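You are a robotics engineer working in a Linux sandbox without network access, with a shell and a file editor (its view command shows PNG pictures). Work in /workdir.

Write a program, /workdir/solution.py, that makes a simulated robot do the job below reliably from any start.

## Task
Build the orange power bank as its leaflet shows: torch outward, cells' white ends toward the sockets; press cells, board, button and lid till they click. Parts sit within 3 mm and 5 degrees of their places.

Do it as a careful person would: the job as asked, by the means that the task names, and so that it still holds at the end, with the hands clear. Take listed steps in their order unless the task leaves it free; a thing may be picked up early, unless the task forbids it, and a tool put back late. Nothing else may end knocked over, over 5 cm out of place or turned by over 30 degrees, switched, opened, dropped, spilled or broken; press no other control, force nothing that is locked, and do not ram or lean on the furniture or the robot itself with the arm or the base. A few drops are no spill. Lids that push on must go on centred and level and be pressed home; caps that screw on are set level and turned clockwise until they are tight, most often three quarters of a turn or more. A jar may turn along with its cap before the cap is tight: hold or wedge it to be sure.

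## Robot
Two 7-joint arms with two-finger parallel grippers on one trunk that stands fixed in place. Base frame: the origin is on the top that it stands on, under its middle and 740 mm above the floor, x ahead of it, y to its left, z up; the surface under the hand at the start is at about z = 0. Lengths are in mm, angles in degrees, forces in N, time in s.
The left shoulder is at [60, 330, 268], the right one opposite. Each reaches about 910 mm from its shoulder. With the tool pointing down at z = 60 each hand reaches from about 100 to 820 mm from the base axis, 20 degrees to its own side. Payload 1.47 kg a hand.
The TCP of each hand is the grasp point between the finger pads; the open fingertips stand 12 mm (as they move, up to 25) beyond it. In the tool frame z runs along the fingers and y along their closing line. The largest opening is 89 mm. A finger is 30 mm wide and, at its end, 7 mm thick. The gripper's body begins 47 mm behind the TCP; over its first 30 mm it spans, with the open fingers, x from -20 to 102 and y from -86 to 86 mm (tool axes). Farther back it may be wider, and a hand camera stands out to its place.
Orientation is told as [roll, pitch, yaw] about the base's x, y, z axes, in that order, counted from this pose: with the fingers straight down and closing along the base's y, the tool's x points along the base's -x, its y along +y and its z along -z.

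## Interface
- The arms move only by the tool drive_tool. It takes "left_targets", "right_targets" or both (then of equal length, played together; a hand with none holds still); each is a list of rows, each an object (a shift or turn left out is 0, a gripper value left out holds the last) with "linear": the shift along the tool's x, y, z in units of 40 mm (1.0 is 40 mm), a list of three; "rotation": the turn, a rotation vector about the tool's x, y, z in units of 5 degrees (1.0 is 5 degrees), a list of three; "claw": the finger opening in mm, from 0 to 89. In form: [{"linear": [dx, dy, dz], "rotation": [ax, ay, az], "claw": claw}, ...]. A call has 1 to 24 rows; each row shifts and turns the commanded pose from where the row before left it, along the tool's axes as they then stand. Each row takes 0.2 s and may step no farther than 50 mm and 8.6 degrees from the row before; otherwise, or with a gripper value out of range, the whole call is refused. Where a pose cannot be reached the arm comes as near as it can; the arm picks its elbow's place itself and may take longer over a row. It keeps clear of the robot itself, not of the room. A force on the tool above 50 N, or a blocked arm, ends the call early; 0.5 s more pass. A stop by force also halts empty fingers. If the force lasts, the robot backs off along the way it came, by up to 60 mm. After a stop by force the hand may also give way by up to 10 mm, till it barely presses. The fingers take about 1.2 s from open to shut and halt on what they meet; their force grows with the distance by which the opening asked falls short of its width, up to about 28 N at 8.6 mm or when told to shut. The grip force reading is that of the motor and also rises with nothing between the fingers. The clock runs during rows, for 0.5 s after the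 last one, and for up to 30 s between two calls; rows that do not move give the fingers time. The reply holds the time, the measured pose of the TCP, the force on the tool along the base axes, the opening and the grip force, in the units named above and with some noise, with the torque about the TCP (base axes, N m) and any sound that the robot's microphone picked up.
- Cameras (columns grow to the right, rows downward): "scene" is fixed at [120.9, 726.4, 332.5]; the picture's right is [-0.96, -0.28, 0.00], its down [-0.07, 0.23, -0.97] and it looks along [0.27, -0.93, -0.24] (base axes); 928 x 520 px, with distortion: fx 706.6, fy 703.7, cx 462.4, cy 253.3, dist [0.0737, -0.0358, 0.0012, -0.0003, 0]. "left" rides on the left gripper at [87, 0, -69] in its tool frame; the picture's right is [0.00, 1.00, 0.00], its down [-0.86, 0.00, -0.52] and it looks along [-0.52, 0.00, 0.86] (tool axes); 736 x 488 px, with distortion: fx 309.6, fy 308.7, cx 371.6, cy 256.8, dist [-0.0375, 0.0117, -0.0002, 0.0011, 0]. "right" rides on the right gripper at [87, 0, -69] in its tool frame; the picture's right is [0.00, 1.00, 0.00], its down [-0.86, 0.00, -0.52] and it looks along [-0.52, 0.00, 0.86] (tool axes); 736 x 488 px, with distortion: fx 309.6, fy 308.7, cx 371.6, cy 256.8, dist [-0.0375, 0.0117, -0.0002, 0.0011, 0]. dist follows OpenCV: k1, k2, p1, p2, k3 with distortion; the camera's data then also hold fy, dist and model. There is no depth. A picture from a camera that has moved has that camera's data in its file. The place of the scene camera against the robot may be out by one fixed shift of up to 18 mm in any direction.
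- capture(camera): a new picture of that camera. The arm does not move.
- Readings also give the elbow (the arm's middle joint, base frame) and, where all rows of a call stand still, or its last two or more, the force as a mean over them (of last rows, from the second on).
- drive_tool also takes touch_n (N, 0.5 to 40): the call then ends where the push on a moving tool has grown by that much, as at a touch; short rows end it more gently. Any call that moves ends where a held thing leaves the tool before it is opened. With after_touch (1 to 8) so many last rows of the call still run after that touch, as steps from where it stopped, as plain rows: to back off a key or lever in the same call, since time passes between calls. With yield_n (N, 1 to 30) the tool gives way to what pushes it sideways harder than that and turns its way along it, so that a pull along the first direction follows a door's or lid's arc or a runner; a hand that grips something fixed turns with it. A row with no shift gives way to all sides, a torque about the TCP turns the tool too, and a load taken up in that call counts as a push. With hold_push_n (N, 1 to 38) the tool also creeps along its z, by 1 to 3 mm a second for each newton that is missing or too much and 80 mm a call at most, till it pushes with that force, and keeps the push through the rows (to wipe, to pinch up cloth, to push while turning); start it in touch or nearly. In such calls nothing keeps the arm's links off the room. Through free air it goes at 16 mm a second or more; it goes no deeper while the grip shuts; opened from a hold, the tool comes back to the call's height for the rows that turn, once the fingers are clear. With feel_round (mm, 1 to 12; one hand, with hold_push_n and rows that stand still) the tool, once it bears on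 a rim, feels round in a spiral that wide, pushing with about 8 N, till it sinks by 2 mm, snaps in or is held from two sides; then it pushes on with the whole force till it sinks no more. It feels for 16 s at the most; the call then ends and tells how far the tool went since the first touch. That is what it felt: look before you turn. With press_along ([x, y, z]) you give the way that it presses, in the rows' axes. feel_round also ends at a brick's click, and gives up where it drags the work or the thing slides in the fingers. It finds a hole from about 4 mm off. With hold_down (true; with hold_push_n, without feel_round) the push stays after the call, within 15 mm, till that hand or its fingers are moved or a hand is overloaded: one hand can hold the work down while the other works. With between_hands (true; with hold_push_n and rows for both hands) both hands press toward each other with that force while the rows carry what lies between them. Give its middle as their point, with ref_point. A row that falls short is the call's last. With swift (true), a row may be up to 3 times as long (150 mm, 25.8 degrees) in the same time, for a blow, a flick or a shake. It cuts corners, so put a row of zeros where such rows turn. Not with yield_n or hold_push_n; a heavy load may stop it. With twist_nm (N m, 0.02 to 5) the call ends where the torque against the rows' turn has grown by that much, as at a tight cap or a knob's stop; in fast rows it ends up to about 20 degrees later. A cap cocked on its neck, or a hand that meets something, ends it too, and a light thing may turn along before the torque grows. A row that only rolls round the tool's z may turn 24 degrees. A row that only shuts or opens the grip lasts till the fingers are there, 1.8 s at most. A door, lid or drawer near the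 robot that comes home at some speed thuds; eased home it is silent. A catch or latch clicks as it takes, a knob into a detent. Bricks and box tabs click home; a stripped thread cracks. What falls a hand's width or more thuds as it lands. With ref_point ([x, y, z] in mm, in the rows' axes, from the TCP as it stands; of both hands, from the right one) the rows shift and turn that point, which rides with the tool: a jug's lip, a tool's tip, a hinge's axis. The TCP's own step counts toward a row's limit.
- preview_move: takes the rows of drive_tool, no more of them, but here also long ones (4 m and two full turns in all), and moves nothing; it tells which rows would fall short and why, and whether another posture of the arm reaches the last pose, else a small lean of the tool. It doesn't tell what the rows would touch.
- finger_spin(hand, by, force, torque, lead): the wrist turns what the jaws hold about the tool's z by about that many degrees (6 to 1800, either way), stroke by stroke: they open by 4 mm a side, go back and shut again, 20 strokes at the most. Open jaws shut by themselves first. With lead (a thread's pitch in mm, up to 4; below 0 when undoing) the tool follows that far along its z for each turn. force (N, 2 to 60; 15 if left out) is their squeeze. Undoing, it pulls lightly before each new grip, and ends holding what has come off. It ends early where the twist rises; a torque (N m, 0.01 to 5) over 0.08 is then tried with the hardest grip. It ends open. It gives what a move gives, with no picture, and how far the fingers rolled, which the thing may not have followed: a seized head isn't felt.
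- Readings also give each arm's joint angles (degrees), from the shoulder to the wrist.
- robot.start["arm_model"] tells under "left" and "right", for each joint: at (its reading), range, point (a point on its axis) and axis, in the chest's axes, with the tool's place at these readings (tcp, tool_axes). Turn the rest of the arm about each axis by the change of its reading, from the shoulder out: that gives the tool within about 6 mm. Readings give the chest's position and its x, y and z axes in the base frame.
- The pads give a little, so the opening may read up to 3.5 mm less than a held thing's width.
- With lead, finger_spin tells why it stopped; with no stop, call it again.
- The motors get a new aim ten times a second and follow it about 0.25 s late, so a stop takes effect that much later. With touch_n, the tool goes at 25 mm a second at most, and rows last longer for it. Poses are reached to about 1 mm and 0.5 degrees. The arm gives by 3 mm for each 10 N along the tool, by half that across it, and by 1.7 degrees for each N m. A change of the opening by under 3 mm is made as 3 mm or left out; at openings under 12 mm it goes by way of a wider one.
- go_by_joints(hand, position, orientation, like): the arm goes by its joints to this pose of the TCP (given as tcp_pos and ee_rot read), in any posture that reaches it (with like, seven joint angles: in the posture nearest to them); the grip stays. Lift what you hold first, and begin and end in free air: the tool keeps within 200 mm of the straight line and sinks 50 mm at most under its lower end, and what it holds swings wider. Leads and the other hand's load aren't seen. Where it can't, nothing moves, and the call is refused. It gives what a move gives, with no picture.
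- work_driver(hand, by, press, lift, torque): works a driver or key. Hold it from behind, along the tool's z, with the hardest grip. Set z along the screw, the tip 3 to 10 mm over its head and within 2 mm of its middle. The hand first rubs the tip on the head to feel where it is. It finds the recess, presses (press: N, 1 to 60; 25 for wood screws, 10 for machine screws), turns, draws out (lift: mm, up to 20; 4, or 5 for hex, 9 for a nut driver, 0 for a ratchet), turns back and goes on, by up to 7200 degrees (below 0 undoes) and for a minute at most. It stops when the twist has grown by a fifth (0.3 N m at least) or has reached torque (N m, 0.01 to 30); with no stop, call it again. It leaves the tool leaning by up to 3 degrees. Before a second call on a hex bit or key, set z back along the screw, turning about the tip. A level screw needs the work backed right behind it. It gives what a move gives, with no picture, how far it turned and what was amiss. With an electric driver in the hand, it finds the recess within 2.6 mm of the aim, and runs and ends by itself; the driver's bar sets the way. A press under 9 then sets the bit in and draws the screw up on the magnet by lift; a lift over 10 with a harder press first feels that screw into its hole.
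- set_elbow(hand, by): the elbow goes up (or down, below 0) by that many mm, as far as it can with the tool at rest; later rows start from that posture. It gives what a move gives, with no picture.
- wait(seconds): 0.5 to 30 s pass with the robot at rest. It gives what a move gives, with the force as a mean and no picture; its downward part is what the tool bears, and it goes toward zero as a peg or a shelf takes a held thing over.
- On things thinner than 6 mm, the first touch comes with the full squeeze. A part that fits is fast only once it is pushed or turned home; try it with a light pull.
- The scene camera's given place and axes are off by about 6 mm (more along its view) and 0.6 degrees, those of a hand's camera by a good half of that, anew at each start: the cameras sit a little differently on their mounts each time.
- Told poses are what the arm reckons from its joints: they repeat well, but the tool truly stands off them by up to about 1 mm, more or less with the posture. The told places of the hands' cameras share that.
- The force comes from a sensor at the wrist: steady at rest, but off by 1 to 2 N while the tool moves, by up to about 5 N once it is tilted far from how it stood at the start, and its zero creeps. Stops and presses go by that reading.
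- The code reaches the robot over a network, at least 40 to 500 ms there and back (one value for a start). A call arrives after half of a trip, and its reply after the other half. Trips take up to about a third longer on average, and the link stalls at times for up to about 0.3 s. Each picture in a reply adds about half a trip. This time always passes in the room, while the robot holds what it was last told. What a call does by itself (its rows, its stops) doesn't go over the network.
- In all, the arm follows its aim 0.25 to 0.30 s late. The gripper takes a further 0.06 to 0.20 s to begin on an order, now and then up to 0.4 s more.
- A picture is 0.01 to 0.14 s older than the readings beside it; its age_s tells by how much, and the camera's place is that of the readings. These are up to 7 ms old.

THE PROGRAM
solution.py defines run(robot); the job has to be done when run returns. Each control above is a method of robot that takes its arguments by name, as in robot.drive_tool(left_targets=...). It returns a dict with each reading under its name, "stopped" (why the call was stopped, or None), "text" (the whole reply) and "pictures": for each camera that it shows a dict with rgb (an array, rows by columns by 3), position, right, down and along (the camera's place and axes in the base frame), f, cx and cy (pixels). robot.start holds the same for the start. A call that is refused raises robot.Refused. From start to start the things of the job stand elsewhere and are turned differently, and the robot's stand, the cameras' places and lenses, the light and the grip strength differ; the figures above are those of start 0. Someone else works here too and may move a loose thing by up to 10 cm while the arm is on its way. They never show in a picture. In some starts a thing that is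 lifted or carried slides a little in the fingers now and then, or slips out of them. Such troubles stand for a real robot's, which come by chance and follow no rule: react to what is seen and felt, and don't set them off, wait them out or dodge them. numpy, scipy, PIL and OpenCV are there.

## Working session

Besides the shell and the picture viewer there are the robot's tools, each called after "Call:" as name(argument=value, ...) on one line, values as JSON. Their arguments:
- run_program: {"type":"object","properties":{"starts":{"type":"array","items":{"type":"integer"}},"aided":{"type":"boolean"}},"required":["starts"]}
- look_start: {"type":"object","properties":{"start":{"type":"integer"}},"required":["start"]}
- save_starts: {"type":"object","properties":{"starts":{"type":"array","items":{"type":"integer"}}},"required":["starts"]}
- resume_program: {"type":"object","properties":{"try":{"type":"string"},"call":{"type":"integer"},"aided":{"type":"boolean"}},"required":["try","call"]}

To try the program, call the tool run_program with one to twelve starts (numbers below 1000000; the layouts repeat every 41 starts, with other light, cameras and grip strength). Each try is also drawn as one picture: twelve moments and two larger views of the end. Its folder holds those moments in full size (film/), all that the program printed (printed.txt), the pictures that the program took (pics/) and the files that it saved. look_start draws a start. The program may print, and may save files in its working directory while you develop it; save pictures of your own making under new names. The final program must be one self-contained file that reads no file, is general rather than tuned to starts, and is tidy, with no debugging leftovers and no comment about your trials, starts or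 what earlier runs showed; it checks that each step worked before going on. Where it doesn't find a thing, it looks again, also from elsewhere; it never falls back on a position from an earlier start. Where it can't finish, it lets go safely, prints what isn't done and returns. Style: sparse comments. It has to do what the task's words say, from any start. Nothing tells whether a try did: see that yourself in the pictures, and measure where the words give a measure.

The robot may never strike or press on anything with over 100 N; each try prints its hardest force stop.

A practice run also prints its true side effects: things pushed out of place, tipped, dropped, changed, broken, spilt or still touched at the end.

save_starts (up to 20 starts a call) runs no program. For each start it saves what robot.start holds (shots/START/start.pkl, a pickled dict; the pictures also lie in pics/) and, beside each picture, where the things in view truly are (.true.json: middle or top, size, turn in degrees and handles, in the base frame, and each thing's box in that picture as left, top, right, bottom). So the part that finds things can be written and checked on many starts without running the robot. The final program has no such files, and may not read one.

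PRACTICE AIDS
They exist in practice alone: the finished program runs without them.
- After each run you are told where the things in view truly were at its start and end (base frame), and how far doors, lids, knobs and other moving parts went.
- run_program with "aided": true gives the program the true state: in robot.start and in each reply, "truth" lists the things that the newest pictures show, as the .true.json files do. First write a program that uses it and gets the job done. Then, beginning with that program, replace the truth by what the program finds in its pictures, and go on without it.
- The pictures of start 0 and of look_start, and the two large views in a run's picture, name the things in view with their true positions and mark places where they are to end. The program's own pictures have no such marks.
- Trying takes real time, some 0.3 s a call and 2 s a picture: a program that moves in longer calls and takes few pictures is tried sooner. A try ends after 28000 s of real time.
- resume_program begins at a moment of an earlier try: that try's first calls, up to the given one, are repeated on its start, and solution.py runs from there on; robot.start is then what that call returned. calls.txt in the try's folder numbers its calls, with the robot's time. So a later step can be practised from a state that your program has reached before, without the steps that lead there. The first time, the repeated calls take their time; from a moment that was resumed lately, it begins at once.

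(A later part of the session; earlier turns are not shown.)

View /workdir/pics/t.png

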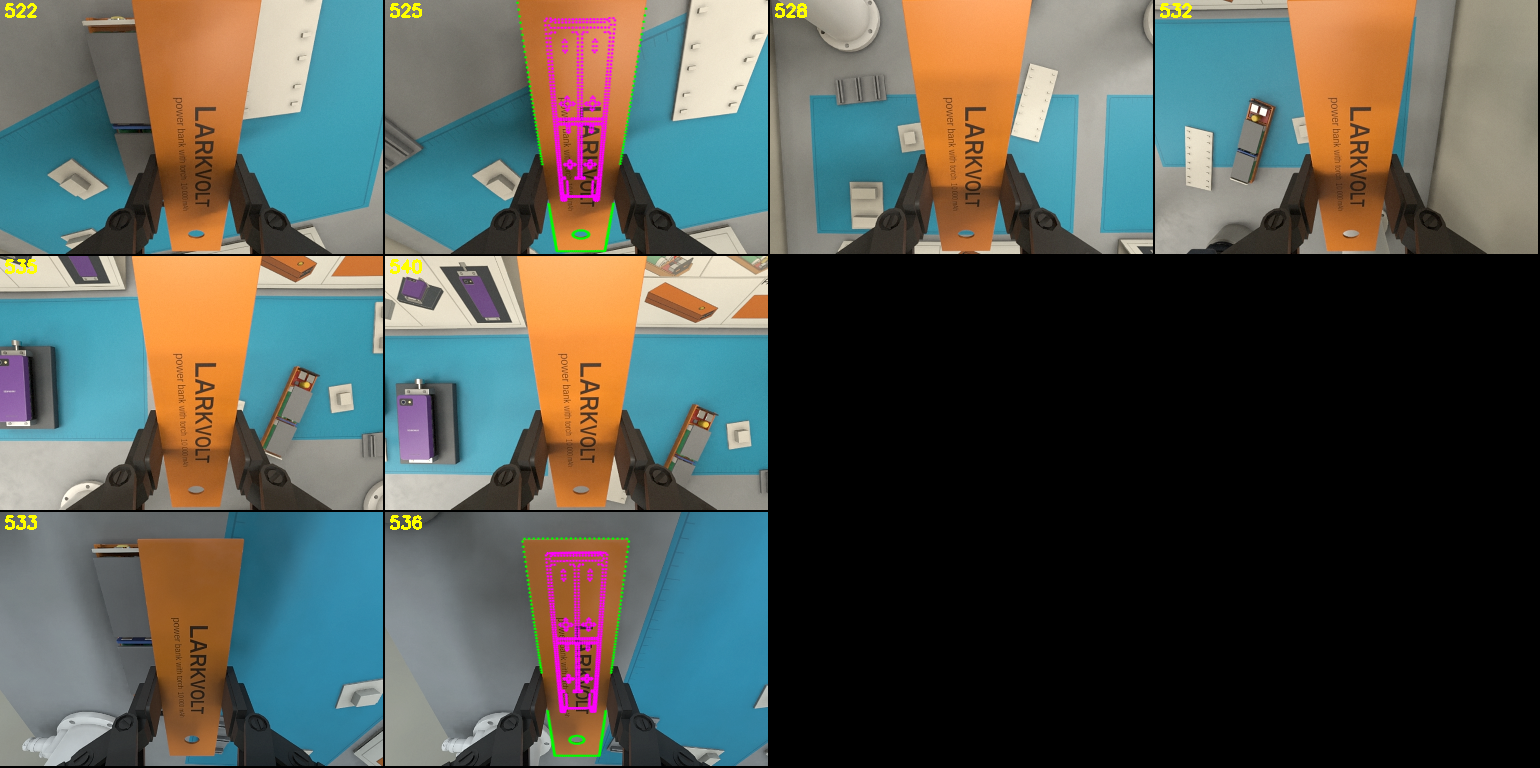

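```bash
cd /workdir && ls && wc -l src/* dev/* && cat mk.sh && cat src/a_kin.py src/b_arms.py
```

```text
__pycache__
dev
mk.sh
pics
runs
shots
solution.py
src
start0
   357 src/a_kin.py
   123 src/b_arms.py
   254 src/c_see.py
   156 src/d_parts.py
   218 src/e_find.py
   449 src/f_job.py
    40 dev/base.py
    13 dev/body0.py
    86 dev/bundle.py
    22 dev/cam0.py
    34 dev/dbg.py
    85 dev/dev.py
    14 dev/drift.py
    13 dev/e1.py
    23 dev/e10.py
     6 dev/e11.py
    21 dev/e12.py
    36 dev/e2.py
    22 dev/e3.py
    37 dev/e4.py
    19 dev/e5.py
    20 dev/e6.py
    23 dev/e7.py
    22 dev/e8.py
    37 dev/e9.py
     9 dev/embed.py
    12 dev/f1.py
    35 dev/f2.py
    16 dev/f3.py
    14 dev/f4.py
    22 dev/f5.py
    14 dev/f6.py
    29 dev/f7.py
    27 dev/f8.py
     7 dev/g1.py
    10 dev/g2.py
     9 dev/h1.py
    21 dev/hd.py
    47 dev/kin0.py
    51 dev/lib.py
     2 dev/mc.py
     3 dev/mounts.pkl
     2 dev/n.sh
    20 dev/reach.py
    13 dev/s.py
    52 dev/shellfit.pkl
    12 dev/sv.py
    15 dev/sv1.py
     9 dev/truth.py
    20 dev/v.py
    14 dev/x1.py
     8 dev/x2.py
    30 dev/xp.py
  2653 total
cat src/a_kin.py src/b_arms.py src/c_see.py src/d_parts.py src/e_find.py src/f_job.py dev/dev.py $2 > solution.py
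printf 'def run(robot):\n    %s\n' "$1" >> solution.py
python3 -m py_compile solution.py
import collections
import copy
import functools
import heapq
import itertools

import cv2
import numpy as np
from scipy import ndimage
from scipy.spatial.transform import Rotation

HANDS = ("left", "right")
UP = np.array([0.0, 0.0, 1.0])
TOOL_DOWN = np.diag([-1.0, 1.0, -1.0])


class Trouble(Exception):
    """A step did not work out."""


class Barred(Trouble):
    """The arm cannot get there in the way that was planned."""


class Missing(Trouble):
    """Things are not where they were last seen."""


class Slipped(Trouble):
    """What the hand held has left it."""


# ---------------------------------------------------------------- geometry

def turn_about(axis, degrees):
    a = np.radians(degrees)
    i, j = (axis + 1) % 3, (axis + 2) % 3
    out = np.zeros(np.shape(a) + (3, 3))
    out[..., axis, axis] = 1
    out[..., i, i] = out[..., j, j] = np.cos(a)
    out[..., j, i] = np.sin(a)
    out[..., i, j] = -np.sin(a)
    return out


def frame(pos=(0, 0, 0), rot=None):
    out = np.eye(4)
    out[:3, 3] = pos
    if rot is not None:
        out[:3, :3] = rot
    return out


def flat(x, y, z=0.0, yaw=0.0):
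    return frame((x, y, z), turn_about(2, yaw))


def down(x, y, z, yaw=0.0):
    return frame((x, y, z), turn_about(2, yaw) @ TOOL_DOWN)


def twist(v):
    return frame(v[:3], Rotation.from_rotvec(v[3:], degrees=True).as_matrix())


def untwist(T):
    return np.r_[T[:3, 3], Rotation.from_matrix(T[:3, :3]).as_rotvec(degrees=True)]


def inv(T):
    return frame(-T[:3, :3].T @ T[:3, 3], T[:3, :3].T)


def apply(T, points):
    return np.asarray(points, float) @ T[:3, :3].T + T[:3, 3]


def raised(T, dz):
    return frame((0, 0, dz)) @ T


def yaw_of(T):
    return np.degrees(np.arctan2(T[1, 0], T[0, 0]))


def tilt_of(T):
    return np.degrees(np.arccos(np.clip(T[2, 2], -1, 1)))


def wrap(degrees, period=360.0):
    return (degrees + period / 2) % period - period / 2


def norm(v):
    return np.linalg.norm(v, axis=-1)


def unit(v):
    return v / (norm(v)[..., None] + 1e-12)


# ---------------------------------------------------------------- arm model

LIMITS = np.array([[-175, 175], [-116, 118], [-175, 175], [-3, 181], [-175, 175], [-95, 178], [-175, 175]], float)
SHOULDER = {"left": np.array([60.0, 330, 268]), "right": np.array([60.0, -330, 268])}
SIGNS = {"left": np.array([-1.0, 1, -1, 1, -1, 1, -1]), "right": np.ones(7)}
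UPPER, FORE, WRIST = np.array([52.5, 0, 293]), np.array([-77.5, 0, 342.5]), np.array([-76, 0, 246.8])
FLANGE = np.diag([-1.0, -1.0, 1.0])
JOINT_WEIGHT = np.array([1.0, 1.0, 0.7, 0.7, 0.5, 0.5, 0.25])
PARKED = {"left": np.array([-25.0, -15, 0, 115, 0, 80, -100]), "right": np.array([85.0, 14, -90, 48, 0, 100, -90])}

# Capsules (link, end, end, radius) of the right arm; the left one is its mirror image.
CAPSULES = [
    (0, (0, 0, -240), (0, 0, -130), 57), (0, (0, 0, -100), (0, 0, -90), 50), (1, (0, 0, -60), (0, 0, -5), 46), (1, (0, -5, 0), (0, 80, 0), 47),
    (2, (0, 82, 0), (0, 82, 110), 46), (2, (0, 60, 112), (0, 0, 112), 47), (2, (0, 0, 140), (0, 0, 170), 44),
    (3, (0, 0, 190), (30, 15, 260), 42), (3, (52, 15, 293), (52, -85, 293), 45),
    (4, (0, -85, 0), (-77, -85, 70), 43), (4, (-77, -60, 70), (-77, 0, 70), 42), (4, (-77, 0, 100), (-77, 0, 170), 40),
    (5, (0, 0, -150), (0, -55, -80), 36), (5, (0, -62, -50), (0, -62, 0), 36),
    (6, (0, -40, 0), (0, 0, 0), 38), (6, (-25, 0, 5), (-76, 0, -5), 41), (6, (-76, 0, 20), (-76, 0, 90), 40),
    (7, (0, -22, -125), (0, -22, -85), 35), (7, (0, 22, -125), (0, 22, -85), 35), (7, (0, -48, -75), (0, 48, -75), 22),
    (7, (87, 0, -72), (87, 0, -72), 21), (7, (40, 0, -112), (70, 0, -88), 10), (7, (-42, 0, -115), (-42, 0, -115), 24)]


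def _balls():
    rows = []
    for link, a, b, radius in CAPSULES:
        count = 1 + int(np.ceil(norm(np.subtract(b, a)) / 32))
        rows += [(link, *p, radius) for p in np.linspace(a, b, count)]
    return np.array(rows)


BALLS = _balls()


def forward(hand, q):
    """Each link's rotation and origin; the last are the tool's."""
    a = np.asarray(q, float) * SIGNS[hand]
    rots = [np.broadcast_to(np.eye(3), a.shape[:-1] + (3, 3))]
    for i in range(7):
        rots.append(rots[-1] @ turn_about(1 if i % 2 else 2, a[..., i]))
    rots[7] = rots[7] @ FLANGE
    shoulder = np.broadcast_to(SHOULDER[hand], a.shape[:-1] + (3,))
    elbow = shoulder + rots[3] @ UPPER
    wrist = elbow + rots[4] @ FORE
    return rots, [shoulder] * 4 + [elbow, wrist, wrist, wrist + rots[6] @ WRIST]


def tool_at(hand, q):
    rots, origins = forward(hand, q)
    return frame(origins[7], rots[7])


def postures(hand, T, step=2.0):
    """All joint sets that give the tool pose T, sampled along the last joint."""
    a7 = np.arange(-172, 172.1, step)
    R6 = T[:3, :3] @ FLANGE @ turn_about(2, -a7)
    reach = T[:3, 3] - R6 @ WRIST - SHOULDER[hand]
    c = (norm(reach) ** 2 - UPPER @ UPPER - FORE @ FORE) / (2 * norm(UPPER) * norm(FORE))
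    ok = np.abs(c) < 1
    a7, R6, n = a7[ok], R6[ok], unit(reach[ok])
    a4 = np.degrees(np.arccos(c[ok]) + np.arctan2(UPPER[0], UPPER[2]) - np.arctan2(FORE[0], FORE[2]))
    bend = turn_about(1, a4)
    v = unit(UPPER + bend @ FORE)
    y = np.broadcast_to([0, 1.0, 0], v.shape)
    w = np.cross(v, y)
    k = (R6[:, :, 1] * n).sum(1)
    e1 = R6[:, :, 1] - k[:, None] * n
    cos = -(bend[:, :, 2] * v).sum(1) * k / ((bend[:, :, 2] * w).sum(1) * (norm(e1) + 1e-9))
    e1 = unit(e1)
    found = []
    for side in (1, -1):
        swivel = cos[:, None] * e1 + side * np.sqrt(np.clip(1 - cos ** 2, 0, 1))[:, None] * np.cross(n, e1)
        R3 = np.stack([n, np.cross(swivel, n), swivel], 2) @ np.stack([v, y, w], 1)
        M = np.swapaxes(R3 @ bend, 1, 2) @ R6
        a5, a6 = np.degrees([np.arctan2(-M[:, 0, 1], M[:, 1, 1]), np.arctan2(-M[:, 2, 0], M[:, 2, 2])])
        for s in (1, -1):
            a1, a2, a3 = np.degrees([np.arctan2(s * R3[:, 1, 2], s * R3[:, 0, 2]), s * np.arccos(np.clip(R3[:, 2, 2], -1, 1)),
                                     np.arctan2(s * R3[:, 2, 1], -s * R3[:, 2, 0])])
            found.append(np.stack([a1, a2, a3, a4, a5, a6, a7], 1)[np.abs(cos) < 1] * SIGNS[hand])
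    Q = np.vstack(found)
    return Q[((Q > LIMITS[:, 0] + 2) & (Q < LIMITS[:, 1] - 2)).all(1)]


def follow(hand, Q, T):
    """Joint sets after the least joint motion from Q to the tool pose T, and whether each got there."""
    Q = np.array(Q, float, ndmin=2)
    for _ in range(12):
        rots, origins = forward(hand, Q)
        miss = np.c_[T[:3, 3] - origins[7],
                     200 * Rotation.from_matrix(T[:3, :3] @ np.swapaxes(rots[7], 1, 2)).as_rotvec()]
        if norm(miss).max() < 0.05:
            break
        axes = np.stack([rots[i + 1][:, :, 1 if i % 2 else 2] * SIGNS[hand][i] for i in range(7)], 1)
        levers = origins[7][:, None] - np.stack(origins[1:], 1)
        J = np.concatenate([np.cross(axes, levers), 200 * axes], 2)
        stride = miss * np.minimum(1, 50 / (norm(miss) + 1e-9))[:, None]
        Q += np.degrees(J @ np.linalg.solve(np.swapaxes(J, 1, 2) @ J + 25 * np.eye(6), stride[..., None]))[..., 0]
    return Q, (norm(miss) < 1) & ((Q > LIMITS[:, 0] + 1.5) & (Q < LIMITS[:, 1] - 1.5)).all(1)


def body(hand, Q, extra=()):
    """Centres of the arm's balls, their radii and links; extra balls (x, y, z, r) ride on the tool."""
    rots, origins = forward(hand, np.array(Q, float, ndmin=2))
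    balls = BALLS * [1, 1, 1 if hand == "right" else -1, 1, 1]
    if len(extra):
        balls = np.vstack([balls, np.c_[np.full(len(extra), 7), extra]])
    links = balls[:, 0].astype(int)
    centres = np.concatenate([origins[i][:, None] + balls[links == i, 1:4] @ np.swapaxes(rots[i], 1, 2)
                              for i in range(8)], 1)
    return centres, balls[:, 4], links


def finger_balls(opening):
    half = opening / 2
    balls = ((0, half + 22, -55, 20), (0, half + 10, -25, 17), (0, half + 4, -2, 12), (-9, half + 2, 17, 7), (9, half + 2, 17, 7))
    return [(x, s * y, z, r) for s in (-1, 1) for x, y, z, r in balls]


def gaps(a, ra, b, rb):
    square = (a ** 2).sum(-1)[..., :, None] + (b ** 2).sum(-1)[..., None, :] - 2 * a @ np.swapaxes(b, -1, -2)
    return np.sqrt(np.maximum(square, 0)) - ra[:, None] - rb


class Room:
    """The bench as the arms have to mind it, placed by the far right corner of the work mat."""

    MAST = np.array([(0, 0, z, 20 + z / 60) for z in range(120, 900, 30)] + [(0, 0, 25, 52), (0, 0, 62, 42), (0, 0, 900, 100)]
                    + [(x, y, 97, 15) for x in range(-100, 60, 26) for y in (-13, 13)], float)

    def __init__(self, corner):
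        self.front, self.mat_right = corner
        self.wall = self.mat_right - 73
        self.left = self.mat_right + 690

    def clearance(self, hand, Q, other_q, extra=()):
        P, radii, links = body(hand, Q, extra)
        x, y, z = P[..., 0], P[..., 1], P[..., 2]
        leaflet = np.maximum(0.812 * (self.front + 18 - x) + 0.583 * z, z - 266)
        neighbours = np.maximum(self.left - y, z - 70)
        room = np.minimum.reduce([y - self.wall, leaflet, self.front + 230 - x, neighbours]) - radii - 14 * (links < 6)
        arm = (links > 1) & (np.arange(len(links)) < len(BALLS))
        worst = np.minimum(room[:, links > 1].min(1), (z - radii)[:, arm].min(1) - 22)
        other = HANDS[hand == "left"]
        fixed, fixed_radii = self.MAST[:, :3], self.MAST[:, 3]
        if other_q is not None:
            O, other_radii, _ = body(other, other_q, finger_balls(89))
            fixed, fixed_radii = np.vstack([fixed, O[0]]), np.r_[fixed_radii, other_radii]
        moving = links > 1
        radii = radii + 7 * (links < 7) * moving
        worst = np.minimum(worst, gaps(P[:, moving], radii[moving], fixed, fixed_radii).min((1, 2)) - 2)
        near, far = links < 3, links > 4
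        worst = np.minimum(worst, gaps(P[:, far], radii[far], P[:, near], radii[near]).min((1, 2)) - 3)
        near, far = (links == 3) | (links == 4), links == 7
        return np.minimum(worst, gaps(P[:, far], radii[far], P[:, near], radii[near]).min((1, 2)) + 7)


def strain(Q):
    """How awkward postures are: near limits, near singular, wrist turned over or elbow low."""
    edge = np.minimum(Q - LIMITS[:, 0], LIMITS[:, 1] - Q)
    return (2 * np.clip(14 - edge, 0, None).sum(-1) + 2 * np.clip(30 - np.abs(Q[..., 5]), 0, None)
            + 2 * np.clip(45 - Q[..., 3], 0, None) + 0.25 * np.abs(Q[..., 4]) + 0.05 * np.abs(Q[..., 2])
            + 0.5 * np.clip(np.abs(Q[..., 1]) - 60, 0, None))


def choose_posture(room, hand, poses, other_q, extra=(), near=None, step=2.0):
    """Best (cost, joint sets) for a chain of poses, the later ones reached by straight rows."""
    Q = postures(hand, poses[0], step)
    if not len(Q):
        return np.inf, None
    chain, cost, alive = [], np.zeros(len(Q)), np.ones(len(Q), bool)
    if near is not None:
        cost += 0.12 * norm((Q - near) * JOINT_WEIGHT)
    for T in poses:
        if chain:
            Q, alive = follow(hand, Q, T)
        gap = room.clearance(hand, Q, other_q, extra)
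        cost = cost + (strain(Q) + 0.06 * np.clip(45 - gap, 0, None) ** 2) / len(poses)
        alive &= gap > 5
        if not alive.any():
            return np.inf, None
        chain, cost, Q = [c[alive] for c in chain + [Q]], cost[alive], Q[alive]
    best = np.argmin(cost)
    return cost[best], [c[best] for c in chain]


def lowest(hand, Q, extra):
    centres, radii, _ = body(hand, Q, extra)
    return (centres[..., 2] - radii)[:, len(BALLS):].min(1)


def find_way(room, hand, start, goal, other_q, extra, rng, barred=()):
    """Joint sets from start to goal, with clear joint-straight stretches between them."""
    ends = np.array([start, goal])
    end_gap = room.clearance(hand, ends, other_q, extra)
    floor = min(34, lowest(hand, ends, extra).min() - 3)

    def price(i, j):
        a, b = nodes[i], nodes[j]
        if any(norm(a - p) < 3 and norm(b - q) < 3 for p, q in barred):
            return np.inf
        Q = np.linspace(a, b, 3 + int(norm((b - a) * JOINT_WEIGHT) / 2))
        if lowest(hand, Q, extra).min() < floor:
            return np.inf
        away = norm((Q[:, None] - ends) * JOINT_WEIGHT)
        need = np.minimum(16, (end_gap - 2 + 0.25 * away).min(1))
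        if (room.clearance(hand, Q, other_q, extra) < need).any():
            return np.inf
        return length[i, j] + 150 * max(0, forward(hand, Q)[0][7][:, 2, 2].max() + 0.9)

    nodes = list(ends)
    for spread in (0, 25, 45, 70, 100):
        if spread:
            for q in ends:
                for dz in (0.5 * spread, 2 * spread, 4 * spread):
                    lifted, ok = follow(hand, q, raised(tool_at(hand, q), dz))
                    nodes += list(lifted[ok])
            mix = rng.uniform(0, 1, (1500, 7)) * 0.4 + rng.uniform(-0.1, 0.7, (1500, 1))
            Q = np.clip(start + mix * (goal - start) + rng.normal(0, spread * 0.5, (1500, 7)), LIMITS[:, 0] + 4, LIMITS[:, 1] - 4)
            rots, origins = forward(hand, Q)
            ok = (origins[7][:, 2] > 100) & (origins[7][:, 2] < 750) & (origins[7][:, 0] > -420)
            Q = Q[ok][np.argsort(rots[7][ok, 2, 2] + rng.uniform(0, spread / 100, ok.sum()))][:300]
            nodes += list(Q[room.clearance(hand, Q, other_q, extra) > 25][:70])
        N = np.array(nodes)
        length = norm((N[:, None] - N) * JOINT_WEIGHT) + 12
        done, heap, checks = {}, [(0.0, 0.0, 0, None, True)], 0
        while heap and 1 not in done and checks < 1500:
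            _, cost, i, parent, checked = heapq.heappop(heap)
            if i in done:
                continue
            if not checked:
                checks += 1
                cost += price(parent, i) - length[parent, i]
                if np.isfinite(cost):
                    heapq.heappush(heap, (cost + 1.5 * length[i, 1] * (i != 1), cost, i, parent, True))
                continue
            done[i] = parent
            for j in range(len(N)):
                if j not in done:
                    total = cost + length[i, j]
                    heapq.heappush(heap, (total + 1.5 * length[j, 1] * (j != 1), total, j, i, False))
        if 1 in done:
            way, i = [], 1
            while i is not None:
                way.append(N[i])
                i = done[i]
            return way[::-1]
    return None


def in_stretches(hand, a, b):
    """Splits a joint-straight move until the tool keeps near a straight line in each piece."""
    path = forward(hand, np.linspace(a, b, 13))[1][7]
    stray = norm(path - np.linspace(path[0], path[-1], 13)).max()
    if stray < 120 and path[:, 2].min() > min(path[0, 2], path[-1, 2]) - 25:
        return [b]
    return in_stretches(hand, a, (a + b) / 2) + in_stretches(hand, (a + b) / 2, b)



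# ---------------------------------------------------------------- moving

def other(hand):
    return HANDS[hand == "left"]


class Arms:
    """Moves one hand at a time and keeps the newest readings."""

    def __init__(self, robot, room):
        self.robot, self.room = robot, room
        self.state = robot.start
        self.rng = np.random.default_rng(0)
        self.aim = {hand: self.pose(hand) for hand in HANDS}
        self.load = None
        self.clicks = 0

    def pose(self, hand):
        rot = Rotation.from_euler("xyz", self.state[hand + "_ee_rot"], degrees=True).as_matrix()
        return frame(self.state[hand + "_tcp_pos"], rot @ TOOL_DOWN)

    def joints(self, hand):
        return np.array(self.state[hand + "_joint angles"], float)

    def width(self, hand):
        return self.state[hand + "_width"]

    def force(self, hand):
        return np.array(self.state[hand + "_ft_force"], float)

    def bulk(self, hand):
        return finger_balls(self.width(hand)) + (self.load.balls() if self.load and self.load.hand == hand else [])

    def read(self, reply):
        self.state = reply
        self.clicks += sum(line.count("snap") + line.count("click") for line in reply["text"].splitlines() if "heard" in line)
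        if self.load and self.load.gone(self.width(self.load.hand), reply["text"]):
            load, self.load = self.load, None
            self.aim[load.hand] = self.pose(load.hand)
            raise Slipped("the %s slipped out of the fingers" % load.thing.kind)

    def drive(self, hand, rows, **options):
        """Plays rows; returns why they were stopped, if they were."""
        for i in range(0, len(rows), 24):
            self.read(self.robot.drive_tool(**{hand + "_targets": rows[i:i + 24]}, **options))
            if self.state["stopped"]:
                self.aim[hand] = self.pose(hand)
                break
            for row in rows[i:i + 24]:
                self.aim[hand] = self.aim[hand] @ twist(np.r_[40 * np.array(row.get("linear", (0, 0, 0))),
                                                              5 * np.array(row.get("rotation", (0, 0, 0)))])
        return self.state["stopped"]

    def rows(self, start, goal, stride):
        shift = goal[:3, 3] - start[:3, 3]
        turn = untwist(inv(start) @ goal)[3:]
        count = max(1, int(np.ceil(max(norm(shift) / stride, norm(turn) / 6))))
        axes = [start[:3, :3] @ twist(np.r_[0, 0, 0, turn * i / count])[:3, :3] for i in range(count)]
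        return [{"linear": (shift @ R / count / 40).tolist(), "rotation": (turn / count / 5).tolist()} for R in axes]

    def line(self, hand, goal, stride=15.0, rest=0, **options):
        start = self.aim[hand]
        stopped = self.drive(hand, self.rows(start, goal, stride) + [{}] * rest, **options)
        if stopped and "row's line" in self.state["text"]:
            way = unit(goal[:3, 3] - start[:3, 3])
            self.aim[hand] = frame(way * (way @ (self.pose(hand) - start)[:3, 3])) @ start
        return stopped

    def open_line(self, hand, goal):
        """Whether the arm can go straight to this pose, clear of the room and of the robot."""
        start, Q = self.pose(hand), self.joints(hand)
        step = untwist(inv(start) @ goal)
        for part in (0.34, 0.67, 1.0):
            Q, ok = follow(hand, Q, start @ twist(part * step))
            if not ok[0] or self.room.clearance(hand, Q, self.joints(other(hand)), self.bulk(hand))[0] < 1:
                return False
        return "short" not in self.robot.preview_move(**{hand + "_targets": self.rows(self.aim[hand], goal, 15.0)[:24]})["text"]

    def stray(self, hand, goal):
        """How far the tool stands beside a goal, along the tool's x and y."""
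        return (((self.pose(hand) - goal)[:3, 3] * [1, 1, 0]) @ goal[:3, :3])[:2]

    def rise(self, hand):
        """Lifts a low hand straight up into free air."""
        lack = 45 - lowest(hand, self.joints(hand), self.bulk(hand))[0]
        if lack > 12:
            self.line(hand, raised(self.aim[hand], lack), 6)

    def claw(self, hand, opening):
        if abs(self.width(hand) - opening) > 1.5:
            self.drive(hand, [{"claw": float(opening)}, {}, {}])

    def travel(self, hand, goal):
        """Goes to a set of joint angles through free air."""
        barred = []
        for _ in range(6):
            here = self.joints(hand)
            if np.abs(here - goal).max() < 1.5:
                return
            way = find_way(self.room, hand, here, goal, self.joints(other(hand)), self.bulk(hand), self.rng, barred)
            if way is None:
                break
            for a, b in zip(way, way[1:]):
                if not all(self.by_joints(hand, q) for q in in_stretches(hand, a, b)):
                    barred.append((a, b))
                    break
            else:
                return
        raise Barred("no clear way for the %s arm" % hand)

    def by_joints(self, hand, q):
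        T = tool_at(hand, q)
        angles = Rotation.from_matrix(T[:3, :3] @ TOOL_DOWN).as_euler("xyz", degrees=True)
        try:
            self.read(self.robot.go_by_joints(hand=hand, position=T[:3, 3].tolist(), orientation=angles.tolist(), like=q.tolist()))
        except self.robot.Refused:
            return False
        self.aim[hand] = self.pose(hand) if self.state["stopped"] else T
        return not self.state["stopped"] and np.abs(self.joints(hand) - q).max() < 15
```

```bash
cd /workdir && cat src/c_see.py src/d_parts.py
```

```text
# ---------------------------------------------------------------- shapes

class Solid:
    """A convex prism: an anticlockwise outline drawn out along one axis."""

    def __init__(self, outline, low, high, axis=2, paint="orange", smooth=False):
        outline, n = np.asarray(outline, float), len(outline)
        order = np.argsort([(axis + 1) % 3, (axis + 2) % 3, axis])
        side = unit(np.roll(outline, -1, 0) - outline)
        self.corners = np.vstack([np.c_[outline, np.full(n, h)] for h in (low, high)])[:, order]
        self.normals = np.vstack([np.c_[side[:, 1], -side[:, 0], np.zeros(n)], -UP, UP])[:, order]
        self.offsets = (self.corners @ self.normals.T).max(0)
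        self.paint = paint
        self.edges = []
        for i in range(n):
            j = (i + 1) % n
            self.edges += [(i, j, i, n, False), (n + i, n + j, i, n + 1, False), (j, n + j, i, j, smooth)]


def box(x, y, z, paint="orange"):
    (x0, x1), (y0, y1) = sorted(x), sorted(y)
    return Solid([(x0, y0), (x1, y0), (x1, y1), (x0, y1)], min(z), max(z), 2, paint)


def drum(radius, span, axis, paint, centre=(0, 0), sides=24):
    a = np.linspace(0, 2 * np.pi, sides, endpoint=False)
    return Solid(radius * np.c_[np.cos(a), np.sin(a)] + centre, *sorted(span), axis, paint, smooth=True)


def slab(u, v, cut, span, axis, paint, facets=1):
    """A rectangle with its corners cut or rounded, drawn out along an axis."""
    outline = []
    for k, centre in enumerate([(u[1] - cut, v[1] - cut), (u[0] + cut, v[1] - cut), (u[0] + cut, v[0] + cut), (u[1] - cut, v[0] + cut)]):
        a = np.radians(90 * k + np.linspace(0, 90, facets + 1))
        outline += list(centre + cut * np.c_[np.cos(a), np.sin(a)])
    return Solid(outline, *sorted(span), axis, paint, smooth=facets > 1)


class Shape:
    """Solids, with points along those of their edges that can show. Blinds only hide."""

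    def __init__(self, solids, spacing=2.0, blinds=()):
        self.solids = solids
        every = list(solids) + list(blinds)
        self.normals = np.vstack([s.normals for s in every])
        self.offsets = np.concatenate([s.offsets for s in every])
        self.firsts = np.cumsum([0] + [len(s.offsets) for s in every[:-1]])
        self.corners = np.vstack([s.corners for s in solids])
        rows, base = [], 0
        for k, s in enumerate(solids):
            for a, b, f, g, smooth in s.edges:
                count = max(1, int(round(norm(s.corners[a] - s.corners[b]) / spacing)))
                rows += [(base + a, base + b, self.firsts[k] + f, self.firsts[k] + g, smooth, k, (i + 0.5) / count) for i in range(count)]
            base += len(s.corners)
        rows = np.array(rows)
        a, b, f, g = rows[:, :4].astype(int).T
        points = self.corners[a] + rows[:, 6:] * (self.corners[b] - self.corners[a])
        beside = [self.distance(points + 0.08 * (p * self.normals[f] + q * self.normals[g])) < 0 for p, q in ((1, -1), (-1, 1), (1, 1))]
        keep = ~np.any(beside, 0)
        self.ends, self.share, self.points = np.c_[a, b][keep], rows[keep, 6:], points[keep]
        self.tangents = unit(self.corners[b] - self.corners[a])[keep]
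        self.faces = np.stack([self.normals[f], self.normals[g]], 1)[keep]
        self.smooth = rows[keep, 4] > 0
        self.paints = np.array([s.paint for s in solids])[rows[keep, 5].astype(int)]

    def distance(self, points):
        return np.maximum.reduceat(points @ self.normals.T - self.offsets, self.firsts, 1).min(1)

    def hides(self, eye, points, margin=-0.05):
        """Whether the shape, grown by the margin, stands between the eye and each point."""
        out = (points @ self.normals.T - self.offsets - margin).astype(np.float32)
        rate = ((eye - points) @ self.normals.T).astype(np.float32)
        rate[rate == 0] = 1e-6
        t = -out / rate
        enter = np.maximum.reduceat(np.where(rate < 0, t, 0), self.firsts, 1)
        leave = np.minimum.reduceat(np.where(rate > 0, t, 1), self.firsts, 1)
        return (enter < leave).any(1)


# ---------------------------------------------------------------- cameras

NOMINAL_MOUNT = frame((86.8, 0, -68.8), turn_about(1, -31.15) @ turn_about(2, 90))


def sample(image, uv):
    grid = uv.reshape(len(uv), -1, 2).astype(np.float32)
    return cv2.remap(image, grid, None, cv2.INTER_LINEAR, borderMode=cv2.BORDER_REPLICATE).reshape(uv.shape[:-1] + (3,))


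class Shot:
    """A hand camera's picture, with the tool's pose and opening as it was taken."""

    def __init__(self, picture, tcp, opening, mount):
        self.rgb = np.asarray(picture["rgb"], np.float32)
        axes = Rotation.from_matrix(np.array([picture[k] for k in ("right", "down", "along")], float).T).as_matrix()
        self.tool = frame(tcp, axes @ NOMINAL_MOUNT[:3, :3].T)
        self.camera = self.tool @ mount
        self.opening = opening
        self.focal = np.array([picture["f"], picture.get("fy", picture["f"])], float)
        self.centre = np.array([picture["cx"], picture["cy"]], float)
        self.dist = np.array(picture.get("dist", np.zeros(5)), float)
        self.size = np.array(self.rgb.shape[1::-1])
        self.blinds = []

    def among(self, things, margin=0.25):
        shot = copy.copy(self)
        shot.blinds = self.blinds + [(thing.shape, thing.pose, margin) for thing in things]
        return shot

    def pixels(self, points):
        c = (points - self.camera[:3, 3]) @ self.camera[:3, :3]
        x, y = np.moveaxis(np.clip(c[..., :2] / np.maximum(c[..., 2:], 1), -2.5, 2.5), -1, 0)
        k1, k2, p1, p2, k3 = self.dist
        r = np.minimum(x * x + y * y, 3)
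        gain = 1 + r * (k1 + r * (k2 + r * k3))
        return np.stack([x * gain + 2 * p1 * x * y + p2 * (r + 2 * x * x),
                         y * gain + p1 * (r + 2 * y * y) + 2 * p2 * x * y], -1) * self.focal + self.centre

    def colours(self, uv):
        return sample(self.rgb, uv)

    def shows(self, points):
        uv = self.pixels(points)
        seen = ((uv > 4) & (uv < self.size - 5)).all(1)
        for shape, pose, margin in self.blinds:
            back = inv(pose)
            seen[seen] = ~shape.hides(apply(back, self.camera[:3, 3]), apply(back, points[seen]), margin)
        return seen


# ---------------------------------------------------------------- fitting

HUES = {"orange": (50, 17), "red": (27, 15), "yellow": (80, 16), "green": (168, 24), "blue": (258, 17), "mat": (220, 18)}


def ramp(value, low, high):
    return np.clip((value - low) / (high - low), 0, 1)


def likeness(rgb, paint):
    """How well colours go with a paint, from 0 to 1, in light or shade."""
    r, g, b = np.moveaxis(rgb, -1, 0)
    total = r + g + b + 30
    u, v = (r - g) / total, ((r + g) / 2 - b) / total
    chroma = np.hypot(u, v)
    if paint in HUES:
        hue, spread = HUES[paint]
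        return ramp(chroma, 0.06, 0.13) * ramp(np.abs(wrap(np.degrees(np.arctan2(v, u)) - hue)), 1.3 * spread, 0.7 * spread)
    if paint == "black":
        return ramp(total, 260, 150)
    return ramp(chroma, 0.16, 0.09) if paint in ("white", "grey") else np.ones_like(total)


def visible_edges(shot, shape, pose):
    """The edge points in view: their indices, pixels, outward normals and whether they are on the outline."""
    eye = apply(inv(pose), shot.camera[:3, 3])
    sight = unit(eye - shape.points)
    facing = (shape.faces * sight[:, None]).sum(2)
    rim = facing.min(1) <= 0
    index = np.flatnonzero((facing.max(1) > 0) & (rim | ~shape.smooth) & (np.abs((sight * shape.tangents).sum(1)) < 0.95))
    index = index[~shape.hides(eye, shape.points[index])]
    index = index[shot.shows(apply(pose, shape.points[index]))]
    points = shape.points[index]
    side = unit(np.cross(sight[index], shape.tangents[index]))
    side *= np.where((side * shape.faces[index].sum(1)).sum(1) < 0, -1, 1)[:, None]
    uv, ahead, aside = (shot.pixels(apply(pose, p)) for p in (points, points + 0.1 * shape.tangents[index], points + 0.1 * side))
    normal = unit(ahead - uv)[:, ::-1] * [1, -1]
    normal *= np.where((normal * (aside - uv)).sum(1) < 0, -1, 1)[:, None]
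    return index, uv, normal, rim[index] & ~shape.hides(eye, eye + 3 * (points + 0.7 * side - eye))


def edge_evidence(shot, shape, pose, reach):
    """Per edge point: how it moves across its edge with the pose, and places and strengths of edges near it."""
    index, uv, normal, outline = visible_edges(shot, shape, pose)
    keep = outline | (shape.paints[index] != "black")
    index, uv, normal, outline = index[keep], uv[keep], normal[keep], outline[keep]
    steps = np.arange(-reach - 2, reach + 2.1, 0.5)
    if len(index) < 4:
        return np.zeros((0, 6)), *np.zeros((2, 0, len(steps) - 8)), np.zeros(0)
    along = normal[:, None, None, ::-1] * [1, -1] * np.arange(-2.5, 3)[:, None]
    colours = shot.colours(uv[:, None, None] + steps[:, None, None] * normal[:, None, None] + along).mean(2)
    slope = norm(colours[:, 2:] - colours[:, :-2])
    left, mid, right = slope[:, 2:-4], slope[:, 3:-3], slope[:, 4:-2]
    top = (mid > left) & (mid >= right)
    places = steps[4:-4] + top * 0.25 * (left - right) / np.minimum(left - 2 * mid + right, -1e-9)
    inside, outside = colours[:, :-8], colours[:, 8:]
    contrast = (0.6 * mid + 0.15 * norm(outside - inside)) / (colours[:, 4:-4].mean(2) + 30)
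    lighter = (inside - outside).sum(2) / ((inside + outside).sum(2) + 60)
    fitting = np.ones(top.shape)
    for paint in set(shape.paints[index]):
        rows = shape.paints[index] == paint
        near, far = likeness(inside[rows], paint), likeness(outside[rows], paint)
        if paint == "black":
            step = near * ramp(-lighter[rows], 0, 0.1)
        elif paint == "white":
            step = near * np.maximum(ramp(lighter[rows], -0.02, 0.08), 1 - far)
        else:
            step = near * (1 - (0.75 if paint in HUES else 0.3) * far)
        fitting[rows] = np.where(outline[rows, None], step, np.maximum(near, far))
    strength = top * contrast ** 2 / (contrast ** 2 + 0.1 ** 2) * (0.08 + 0.92 * fitting)
    moved = [shot.pixels(apply(pose @ twist(0.01 * d), shape.points[index])) for d in np.eye(6)]
    return ((np.array(moved) - uv) * normal).sum(2).T / 0.01, places, strength, np.where(outline, 1.0, 0.5)


def best_offset(J, strength, weight, sigma, reach):
    """Searches the prior's range for the twist that brings most points onto edges."""
    rng = np.random.default_rng(1)
    leverage = (J @ np.linalg.inv(J.T @ J / len(J) + np.diag(1 / sigma ** 2)) * J).sum(1)
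    some = np.argsort(rng.uniform(size=len(J)) / (leverage + 1e-6))[:300]
    weight = weight * (leverage + 0.5) ** (0.8 if len(J) <= 300 else 0.4)
    J, strength, weight = J[some], strength[some], weight[some]
    tries = np.vstack([np.zeros(6), 1.2 * sigma * rng.normal(size=(900, 6))])
    blur = max(reach / 6, 1.5)
    while True:
        kernel = np.exp(-0.5 * (np.arange(-6 * blur, 6 * blur + 0.1) / (2 * blur)) ** 2)
        spread = ndimage.grey_dilation(np.log(strength + 1e-3), structure=np.log(kernel)[None], mode="constant", cval=-9)
        cell = np.clip(np.rint(2 * (tries @ J.T + reach)), 0, strength.shape[1] - 1).astype(int)
        score = np.exp(spread)[np.arange(len(J)), cell] @ weight / weight.sum() - 0.006 * ((tries / sigma) ** 2).sum(1)
        best = tries[np.argsort(-score)[:30]]
        if blur <= 1.0:
            return best[0]
        jitter = np.linalg.cholesky(np.linalg.inv(J.T @ J / len(J) / (0.6 * blur) ** 2 + np.diag(4 / sigma ** 2)))
        tries = np.vstack([best, np.repeat(best, 15, 0) + rng.normal(size=(450, 6)) @ jitter.T])
        blur = max(1.0, np.round(1.3 * blur) / 2)


def fit(views, guess, sigma, search=True):
    """The pose near the guess whose edges suit the (shot, shape) views best, and the share of edges found.

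    sigma says how far off the guess may be, along and about its own axes."""
    sigma, x = np.array(sigma, float), np.zeros(6)
    reach, share = 3, 0.0
    if search:
        J = np.vstack([edge_evidence(shot, shape, guess, 0)[0] for shot, shape in views])
        reach = int(np.clip(2.5 * np.percentile(norm(J * sigma), 80), 4, 40)) if len(J) else 4
    for stage in range(4):
        found = [edge_evidence(shot, shape, guess @ twist(x), reach) for shot, shape in views]
        J, places, strength, weight = (np.concatenate(part) for part in zip(*found))
        if len(J) < 8:
            return guess, 0.0
        if search and stage == 0:
            x, reach = best_offset(J, strength, weight, sigma, reach), 4
            continue
        trust = np.concatenate([np.full(len(f[0]), min(1.0, 70 / max(len(f[0]), 1))) for f in found])
        step = np.zeros(6)
        for blur in ((1.6, 1.3, 1.1), (1.2, 1.0, 0.9), (0.9, 0.8, 0.8))[max(stage - 1, 0)]:
            pull = strength * np.exp(-0.5 * ((places - (J @ step)[:, None]) / blur) ** 2)
            total = pull.sum(1)
            w = trust * total / (total + 0.3)
            target = (pull * places).sum(1) / (total + 1e-9)
            step = np.linalg.solve((J.T * w) @ J + np.diag(1 / sigma ** 2), (J.T * w) @ target - x / sigma ** 2)
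        x = x + step
        share = ramp(total, 0.05, 0.4) @ weight / weight.sum()
    return guess @ twist(x), share


# ---------------------------------------------------------------- parts (x runs from the torch to the sockets)

RIM, FLOOR, PEDESTAL = 11.35, 2.25, 9.1
SLOTS = {"torch plate": -90.45, "contact plate": -16.82, "socket plate": 90.45}
BAYS = (-53.05, 19.45)
LANE = 11.12
CELL_RADIUS, BUTTON_X, BOARD_X = 9.25, 63.07, 71.57
SIDES = (-1, 1)


def tip_of(opening):
    """How far the fingertips stand beyond the TCP."""
    return np.sqrt(55 ** 2 - (opening / 2 - 9) ** 2) - 30.04


FINGER_SEAT = twist(np.array([0.42, 0.05, -0.55, 0.06, -0.57, 0.02]))


@functools.lru_cache(40)
def finger_shape(opening):
    tip, half = tip_of(opening), opening / 2 + 0.15
    solids, links = [], []
    for s in SIDES:
        solids += [slab((tip - 38.3, tip - 0.3), (-15.1, 15.1), 4.1, (s * half, s * (half + 1.75)), 1, "black", 3),
                   slab((tip - 40, tip), (-16, 16), 3.1, (s * (half + 1.75), s * (half + 6.75)), 1, "black", 3),
                   box((-7.6, 7.6), (s * (half + 6.75), s * (half + 13.85)), (tip - 10.65, tip - 60), "black")]
        links += [box((-20, 18.5), (s * (half + 3), s * (half + 30)), (tip - 38, tip - 80)),
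                  box((-20, 18.5), (s * (half - 1), s * (half + 45)), (tip - 46, tip - 80))]
    return Shape(solids, 1.5, links)


def shell_shape():
    inner = (-20.75, 20.75)
    solids = [box((-94, 94), inner, (0, FLOOR)), box((55.05, 86.1), (-15, 15), (0, PEDESTAL))]
    for s in SIDES:
        solids += [box((-94, 94), (s * 20.75, s * 23.2), (0, RIM)), box((s * 92.2, s * 94), inner, (0, 5.2))]
        solids += [box((t * 92.2, t * 94), (s * 18.1, s * 20.75), (0, RIM)) for t in SIDES]
        y, z = s * 11.35, (1, FLOOR + 0.12)
        for plus, minus in ((-31, -77.15), (41.5, -4.65)):
            solids += [box((plus - 6.55, plus + 6.55), (y - 1.3, y + 1.3), z, "ink"),
                       box((plus - 1.3, plus + 1.3), (y - 6.55, y + 6.55), z, "ink"),
                       box((minus - 4.27, minus + 4.27), (y - 1.3, y + 1.3), z, "ink")]
    ribs = (((-88.7, -86.1), RIM), ((-20, -18.5), 10), ((-15.13, -13.6), 10), ((52.5, 55.05), RIM), ((86.1, 88.7), PEDESTAL))
    solids += [box(x, inner, (0, top)) for x, top in ribs]
    solids += [box(x, (-1.5, 1.5), (0, RIM)) for x in ((-86.1, -20), (-13.6, 52.5))]
    tabs = [box(x, (s * 6, s * 16), (4, 16)) for x in ((-86.4, -85.6), (52.2, 53.2)) for s in SIDES]
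    return Shape(solids, 2.5, tabs)


def lid_shape():
    solids = [box((-94, 94), (-23.2, 23.2), (12.6, 15)), drum(6.88, (14, 15.1), 2, "ink", (BUTTON_X, 0))]
    for s in SIDES:
        solids += [box((-94, 94), (s * 20.75, s * 23.2), (0, 12.6)), box((s * 92.2, s * 94), (-18.1, 18.1), (9, 12.6))]
        solids += [box((t * 92.2, t * 94), (s * 18.1, s * 20.75), (0, 12.6)) for t in SIDES]
    return Shape(solids, 2.0)


def plate_shape(paint):
    return Shape([slab((-20.27, 20.27), (0, 21), 1.9, (-1.24, 1.24), 0, paint)], 1.0)


SHAPES = {
    "shell": shell_shape(), "lid": lid_shape(),
    "torch plate": plate_shape("white"), "contact plate": plate_shape("blue"), "socket plate": plate_shape("black"),
    "cell": Shape([drum(CELL_RADIUS, (-32, 21.2), 0, "green"), drum(CELL_RADIUS + 0.1, (21.2, 32), 0, "white")], 1.5),
    "board": Shape([box((-15.5, 13.6), (-19.5, 19.5), (0, 1.55), "red"), box((-12.05, -4.95), (-3.5, 3.5), (1, 3.6), "ink"),
                    box((-12.9, -6.2), (9.15, 15.8), (1, 5.5), "ink")]
                   + [box((0.1, 15), (s * 2.46, s * 15.5), (1.5, 8.2), "ink") for s in SIDES], 1.0),
    "button": Shape([drum(6.1, (0, 13.5), 2, "yellow")], 1.5),
    "pad": Shape([box((-32, 32), (-19.5, 19.5), (0, 3), "grey")], 1.5),
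    "cell rest": Shape([box((-30, 30), (-75, 75), (0, 4), "white")], 3.0),
    "plate rest": Shape([box((-52, 52), (-26, 26), (0, 4), "grey")]
                        + [box((x - 4, x + 4), (-23, 23), (0, 10), "grey") for x in (-38, 0, 38)], 3.0),
    "board rest": Shape([box((-24, 24), (-28, 28), (0, 3), "white"), box((-12, 12), (-15, 15), (0, 12.5), "white")], 3.0),
    "pad rest": Shape([box((-35, 35), (-52, 52), (0, 3), "white")]
                      + [box((-29, 29), (y - 14, y + 14), (0, 12.5), "white") for y in (-31, 31)], 3.0),
    "arm base": Shape([drum(65, (0, 14), 2, "white"), drum(54, (0, 300), 2, "white")], 50.0),
    "mast": Shape([drum(54, (0, 70), 2, "grey")], 50.0),
}


# ---------------------------------------------------------------- grasps

class Grasp:
    """The tool's pose in a part's frame. Awkward ones serve only to bring a part to a better spot."""

    def __init__(self, width, tips, yaw, shift=0.0, lean=0.0, direct=True, price=0.0):
        corner = 12.5 * abs(np.sin(np.radians(lean)))
        self.tips = frame((shift, 0, tips + corner)) @ down(0, 0, 0, yaw) @ frame(rot=turn_about(1, lean))
        self.pose = self.tips @ frame((0, 0, -tip_of(width)))
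        self.width, self.direct = width, direct
        self.price = price + abs(lean) + 0.04 * lean ** 2


def grasps_of(kind):
    ways, leans = (0, 180), (0, -12, 12, -24, 24)
    if kind in SLOTS:
        return [Grasp(2.5, 11 - abs(lean) / 20, yaw, 0, lean) for yaw in (-90, 90) for lean in leans]
    if kind == "cell":
        return ([Grasp(18.5, -2.5, yaw, shift, 0, price=abs(shift)) for yaw in ways for shift in (0, -13, 13)]
                + [Grasp(18.5, -6, yaw, shift, lean, False, abs(shift)) for yaw in ways for shift in (0, -24, 24)
                   for lean in (0, -18, 18, -32, 32)]
                + [Grasp(64, -5, yaw, 0, lean, False, 10) for yaw in (-90, 90) for lean in (0, -25, 25)])
    if kind == "board":
        return [Grasp(31, 3, yaw, -0.7, lean, lean == 0) for yaw in ways for lean in (0, -10, 10)]
    if kind == "button":
        return ([Grasp(12.2, 5.5, yaw, 7.5) for yaw in ways]
                + [Grasp(12.2, 2.5, 0, 0, lean, False) for lean in (0, -18, 18, -32, 32)])
    if kind == "pad":
        return [Grasp(39, -3 - abs(lean) / 20, 0, 0, lean) for lean in leans]
    return [Grasp(46.4, 3, yaw, shift, lean, price=abs(shift)) for yaw in ways for shift in (0, -30, 30) for lean in leans]


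def twins_of(kind):
    """Turns that leave a part looking the same, each with a price."""
    if kind == "cell":
        return [(frame(rot=turn_about(0, a)), 2 * abs(a)) for a in (0, -11, 11)]
    turns = {"button": range(0, 360, 30), "pad": (0, 180)}.get(kind, (0,))
    return [(flat(0, 0, 0, a), 0) for a in turns]


class Thing:
    def __init__(self, kind, pose):
        self.kind, self.pose, self.shape = kind, pose, SHAPES[kind]


FIXTURES = [Thing("mast", flat(0, 0))] + [Thing("arm base", flat(*SHOULDER[hand][:2])) for hand in HANDS]


class Load:
    """A part in a hand; the offset is its pose in the tool's frame."""

    def __init__(self, hand, thing, grasp, offset, width):
        self.hand, self.thing, self.grasp, self.offset, self.width = hand, thing, grasp, offset, width

    def balls(self):
        corners = self.thing.shape.corners
        low, high = corners.min(0), corners.max(0)
        spots = [(x, y, low[2] + 4) for x in np.linspace(low[0] + 4, high[0] - 4, 4) for y in (low[1] + 4, high[1] - 4)]
        return [(*p, 5) for p in apply(self.offset, spots)]

    def gone(self, width, text):
        return width < self.width - min(4, 0.5 * self.width) or "left the" in text


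STEPS = ([(kind, flat(x, 0, FLOOR)) for kind, x in SLOTS.items()]
         + [("cell", flat(x, s * LANE, FLOOR + CELL_RADIUS + 0.2)) for x in BAYS for s in SIDES]
         + [("board", flat(BOARD_X, 0, PEDESTAL)), ("button", flat(BUTTON_X, 0, PEDESTAL + 3.6))]
         + [("pad", flat(x, 0, FLOOR + 2 * CELL_RADIUS + 0.2)) for x in BAYS] + [("lid", flat(0, 0, RIM))])
RESTING = {"cell": CELL_RADIUS}
RACK = {"torch plate": flat(-38, 0, 4), "contact plate": flat(0, 0, 4), "socket plate": flat(38, 0, 4)}
PRESS_SPOTS = {"cell": [(x, 0, CELL_RADIUS) for x in (0, 12, -12)], "board": [(x, 0, 8.2) for x in (0, -8, 4)],
               "button": [(0, 0, 13.5)] * 2, "lid": [(x, 0, 15) for x in (0, -45, 35)]}
ENTRY = {"board": 2.5, "button": 0, "pad": 1, "lid": 14.5}
```

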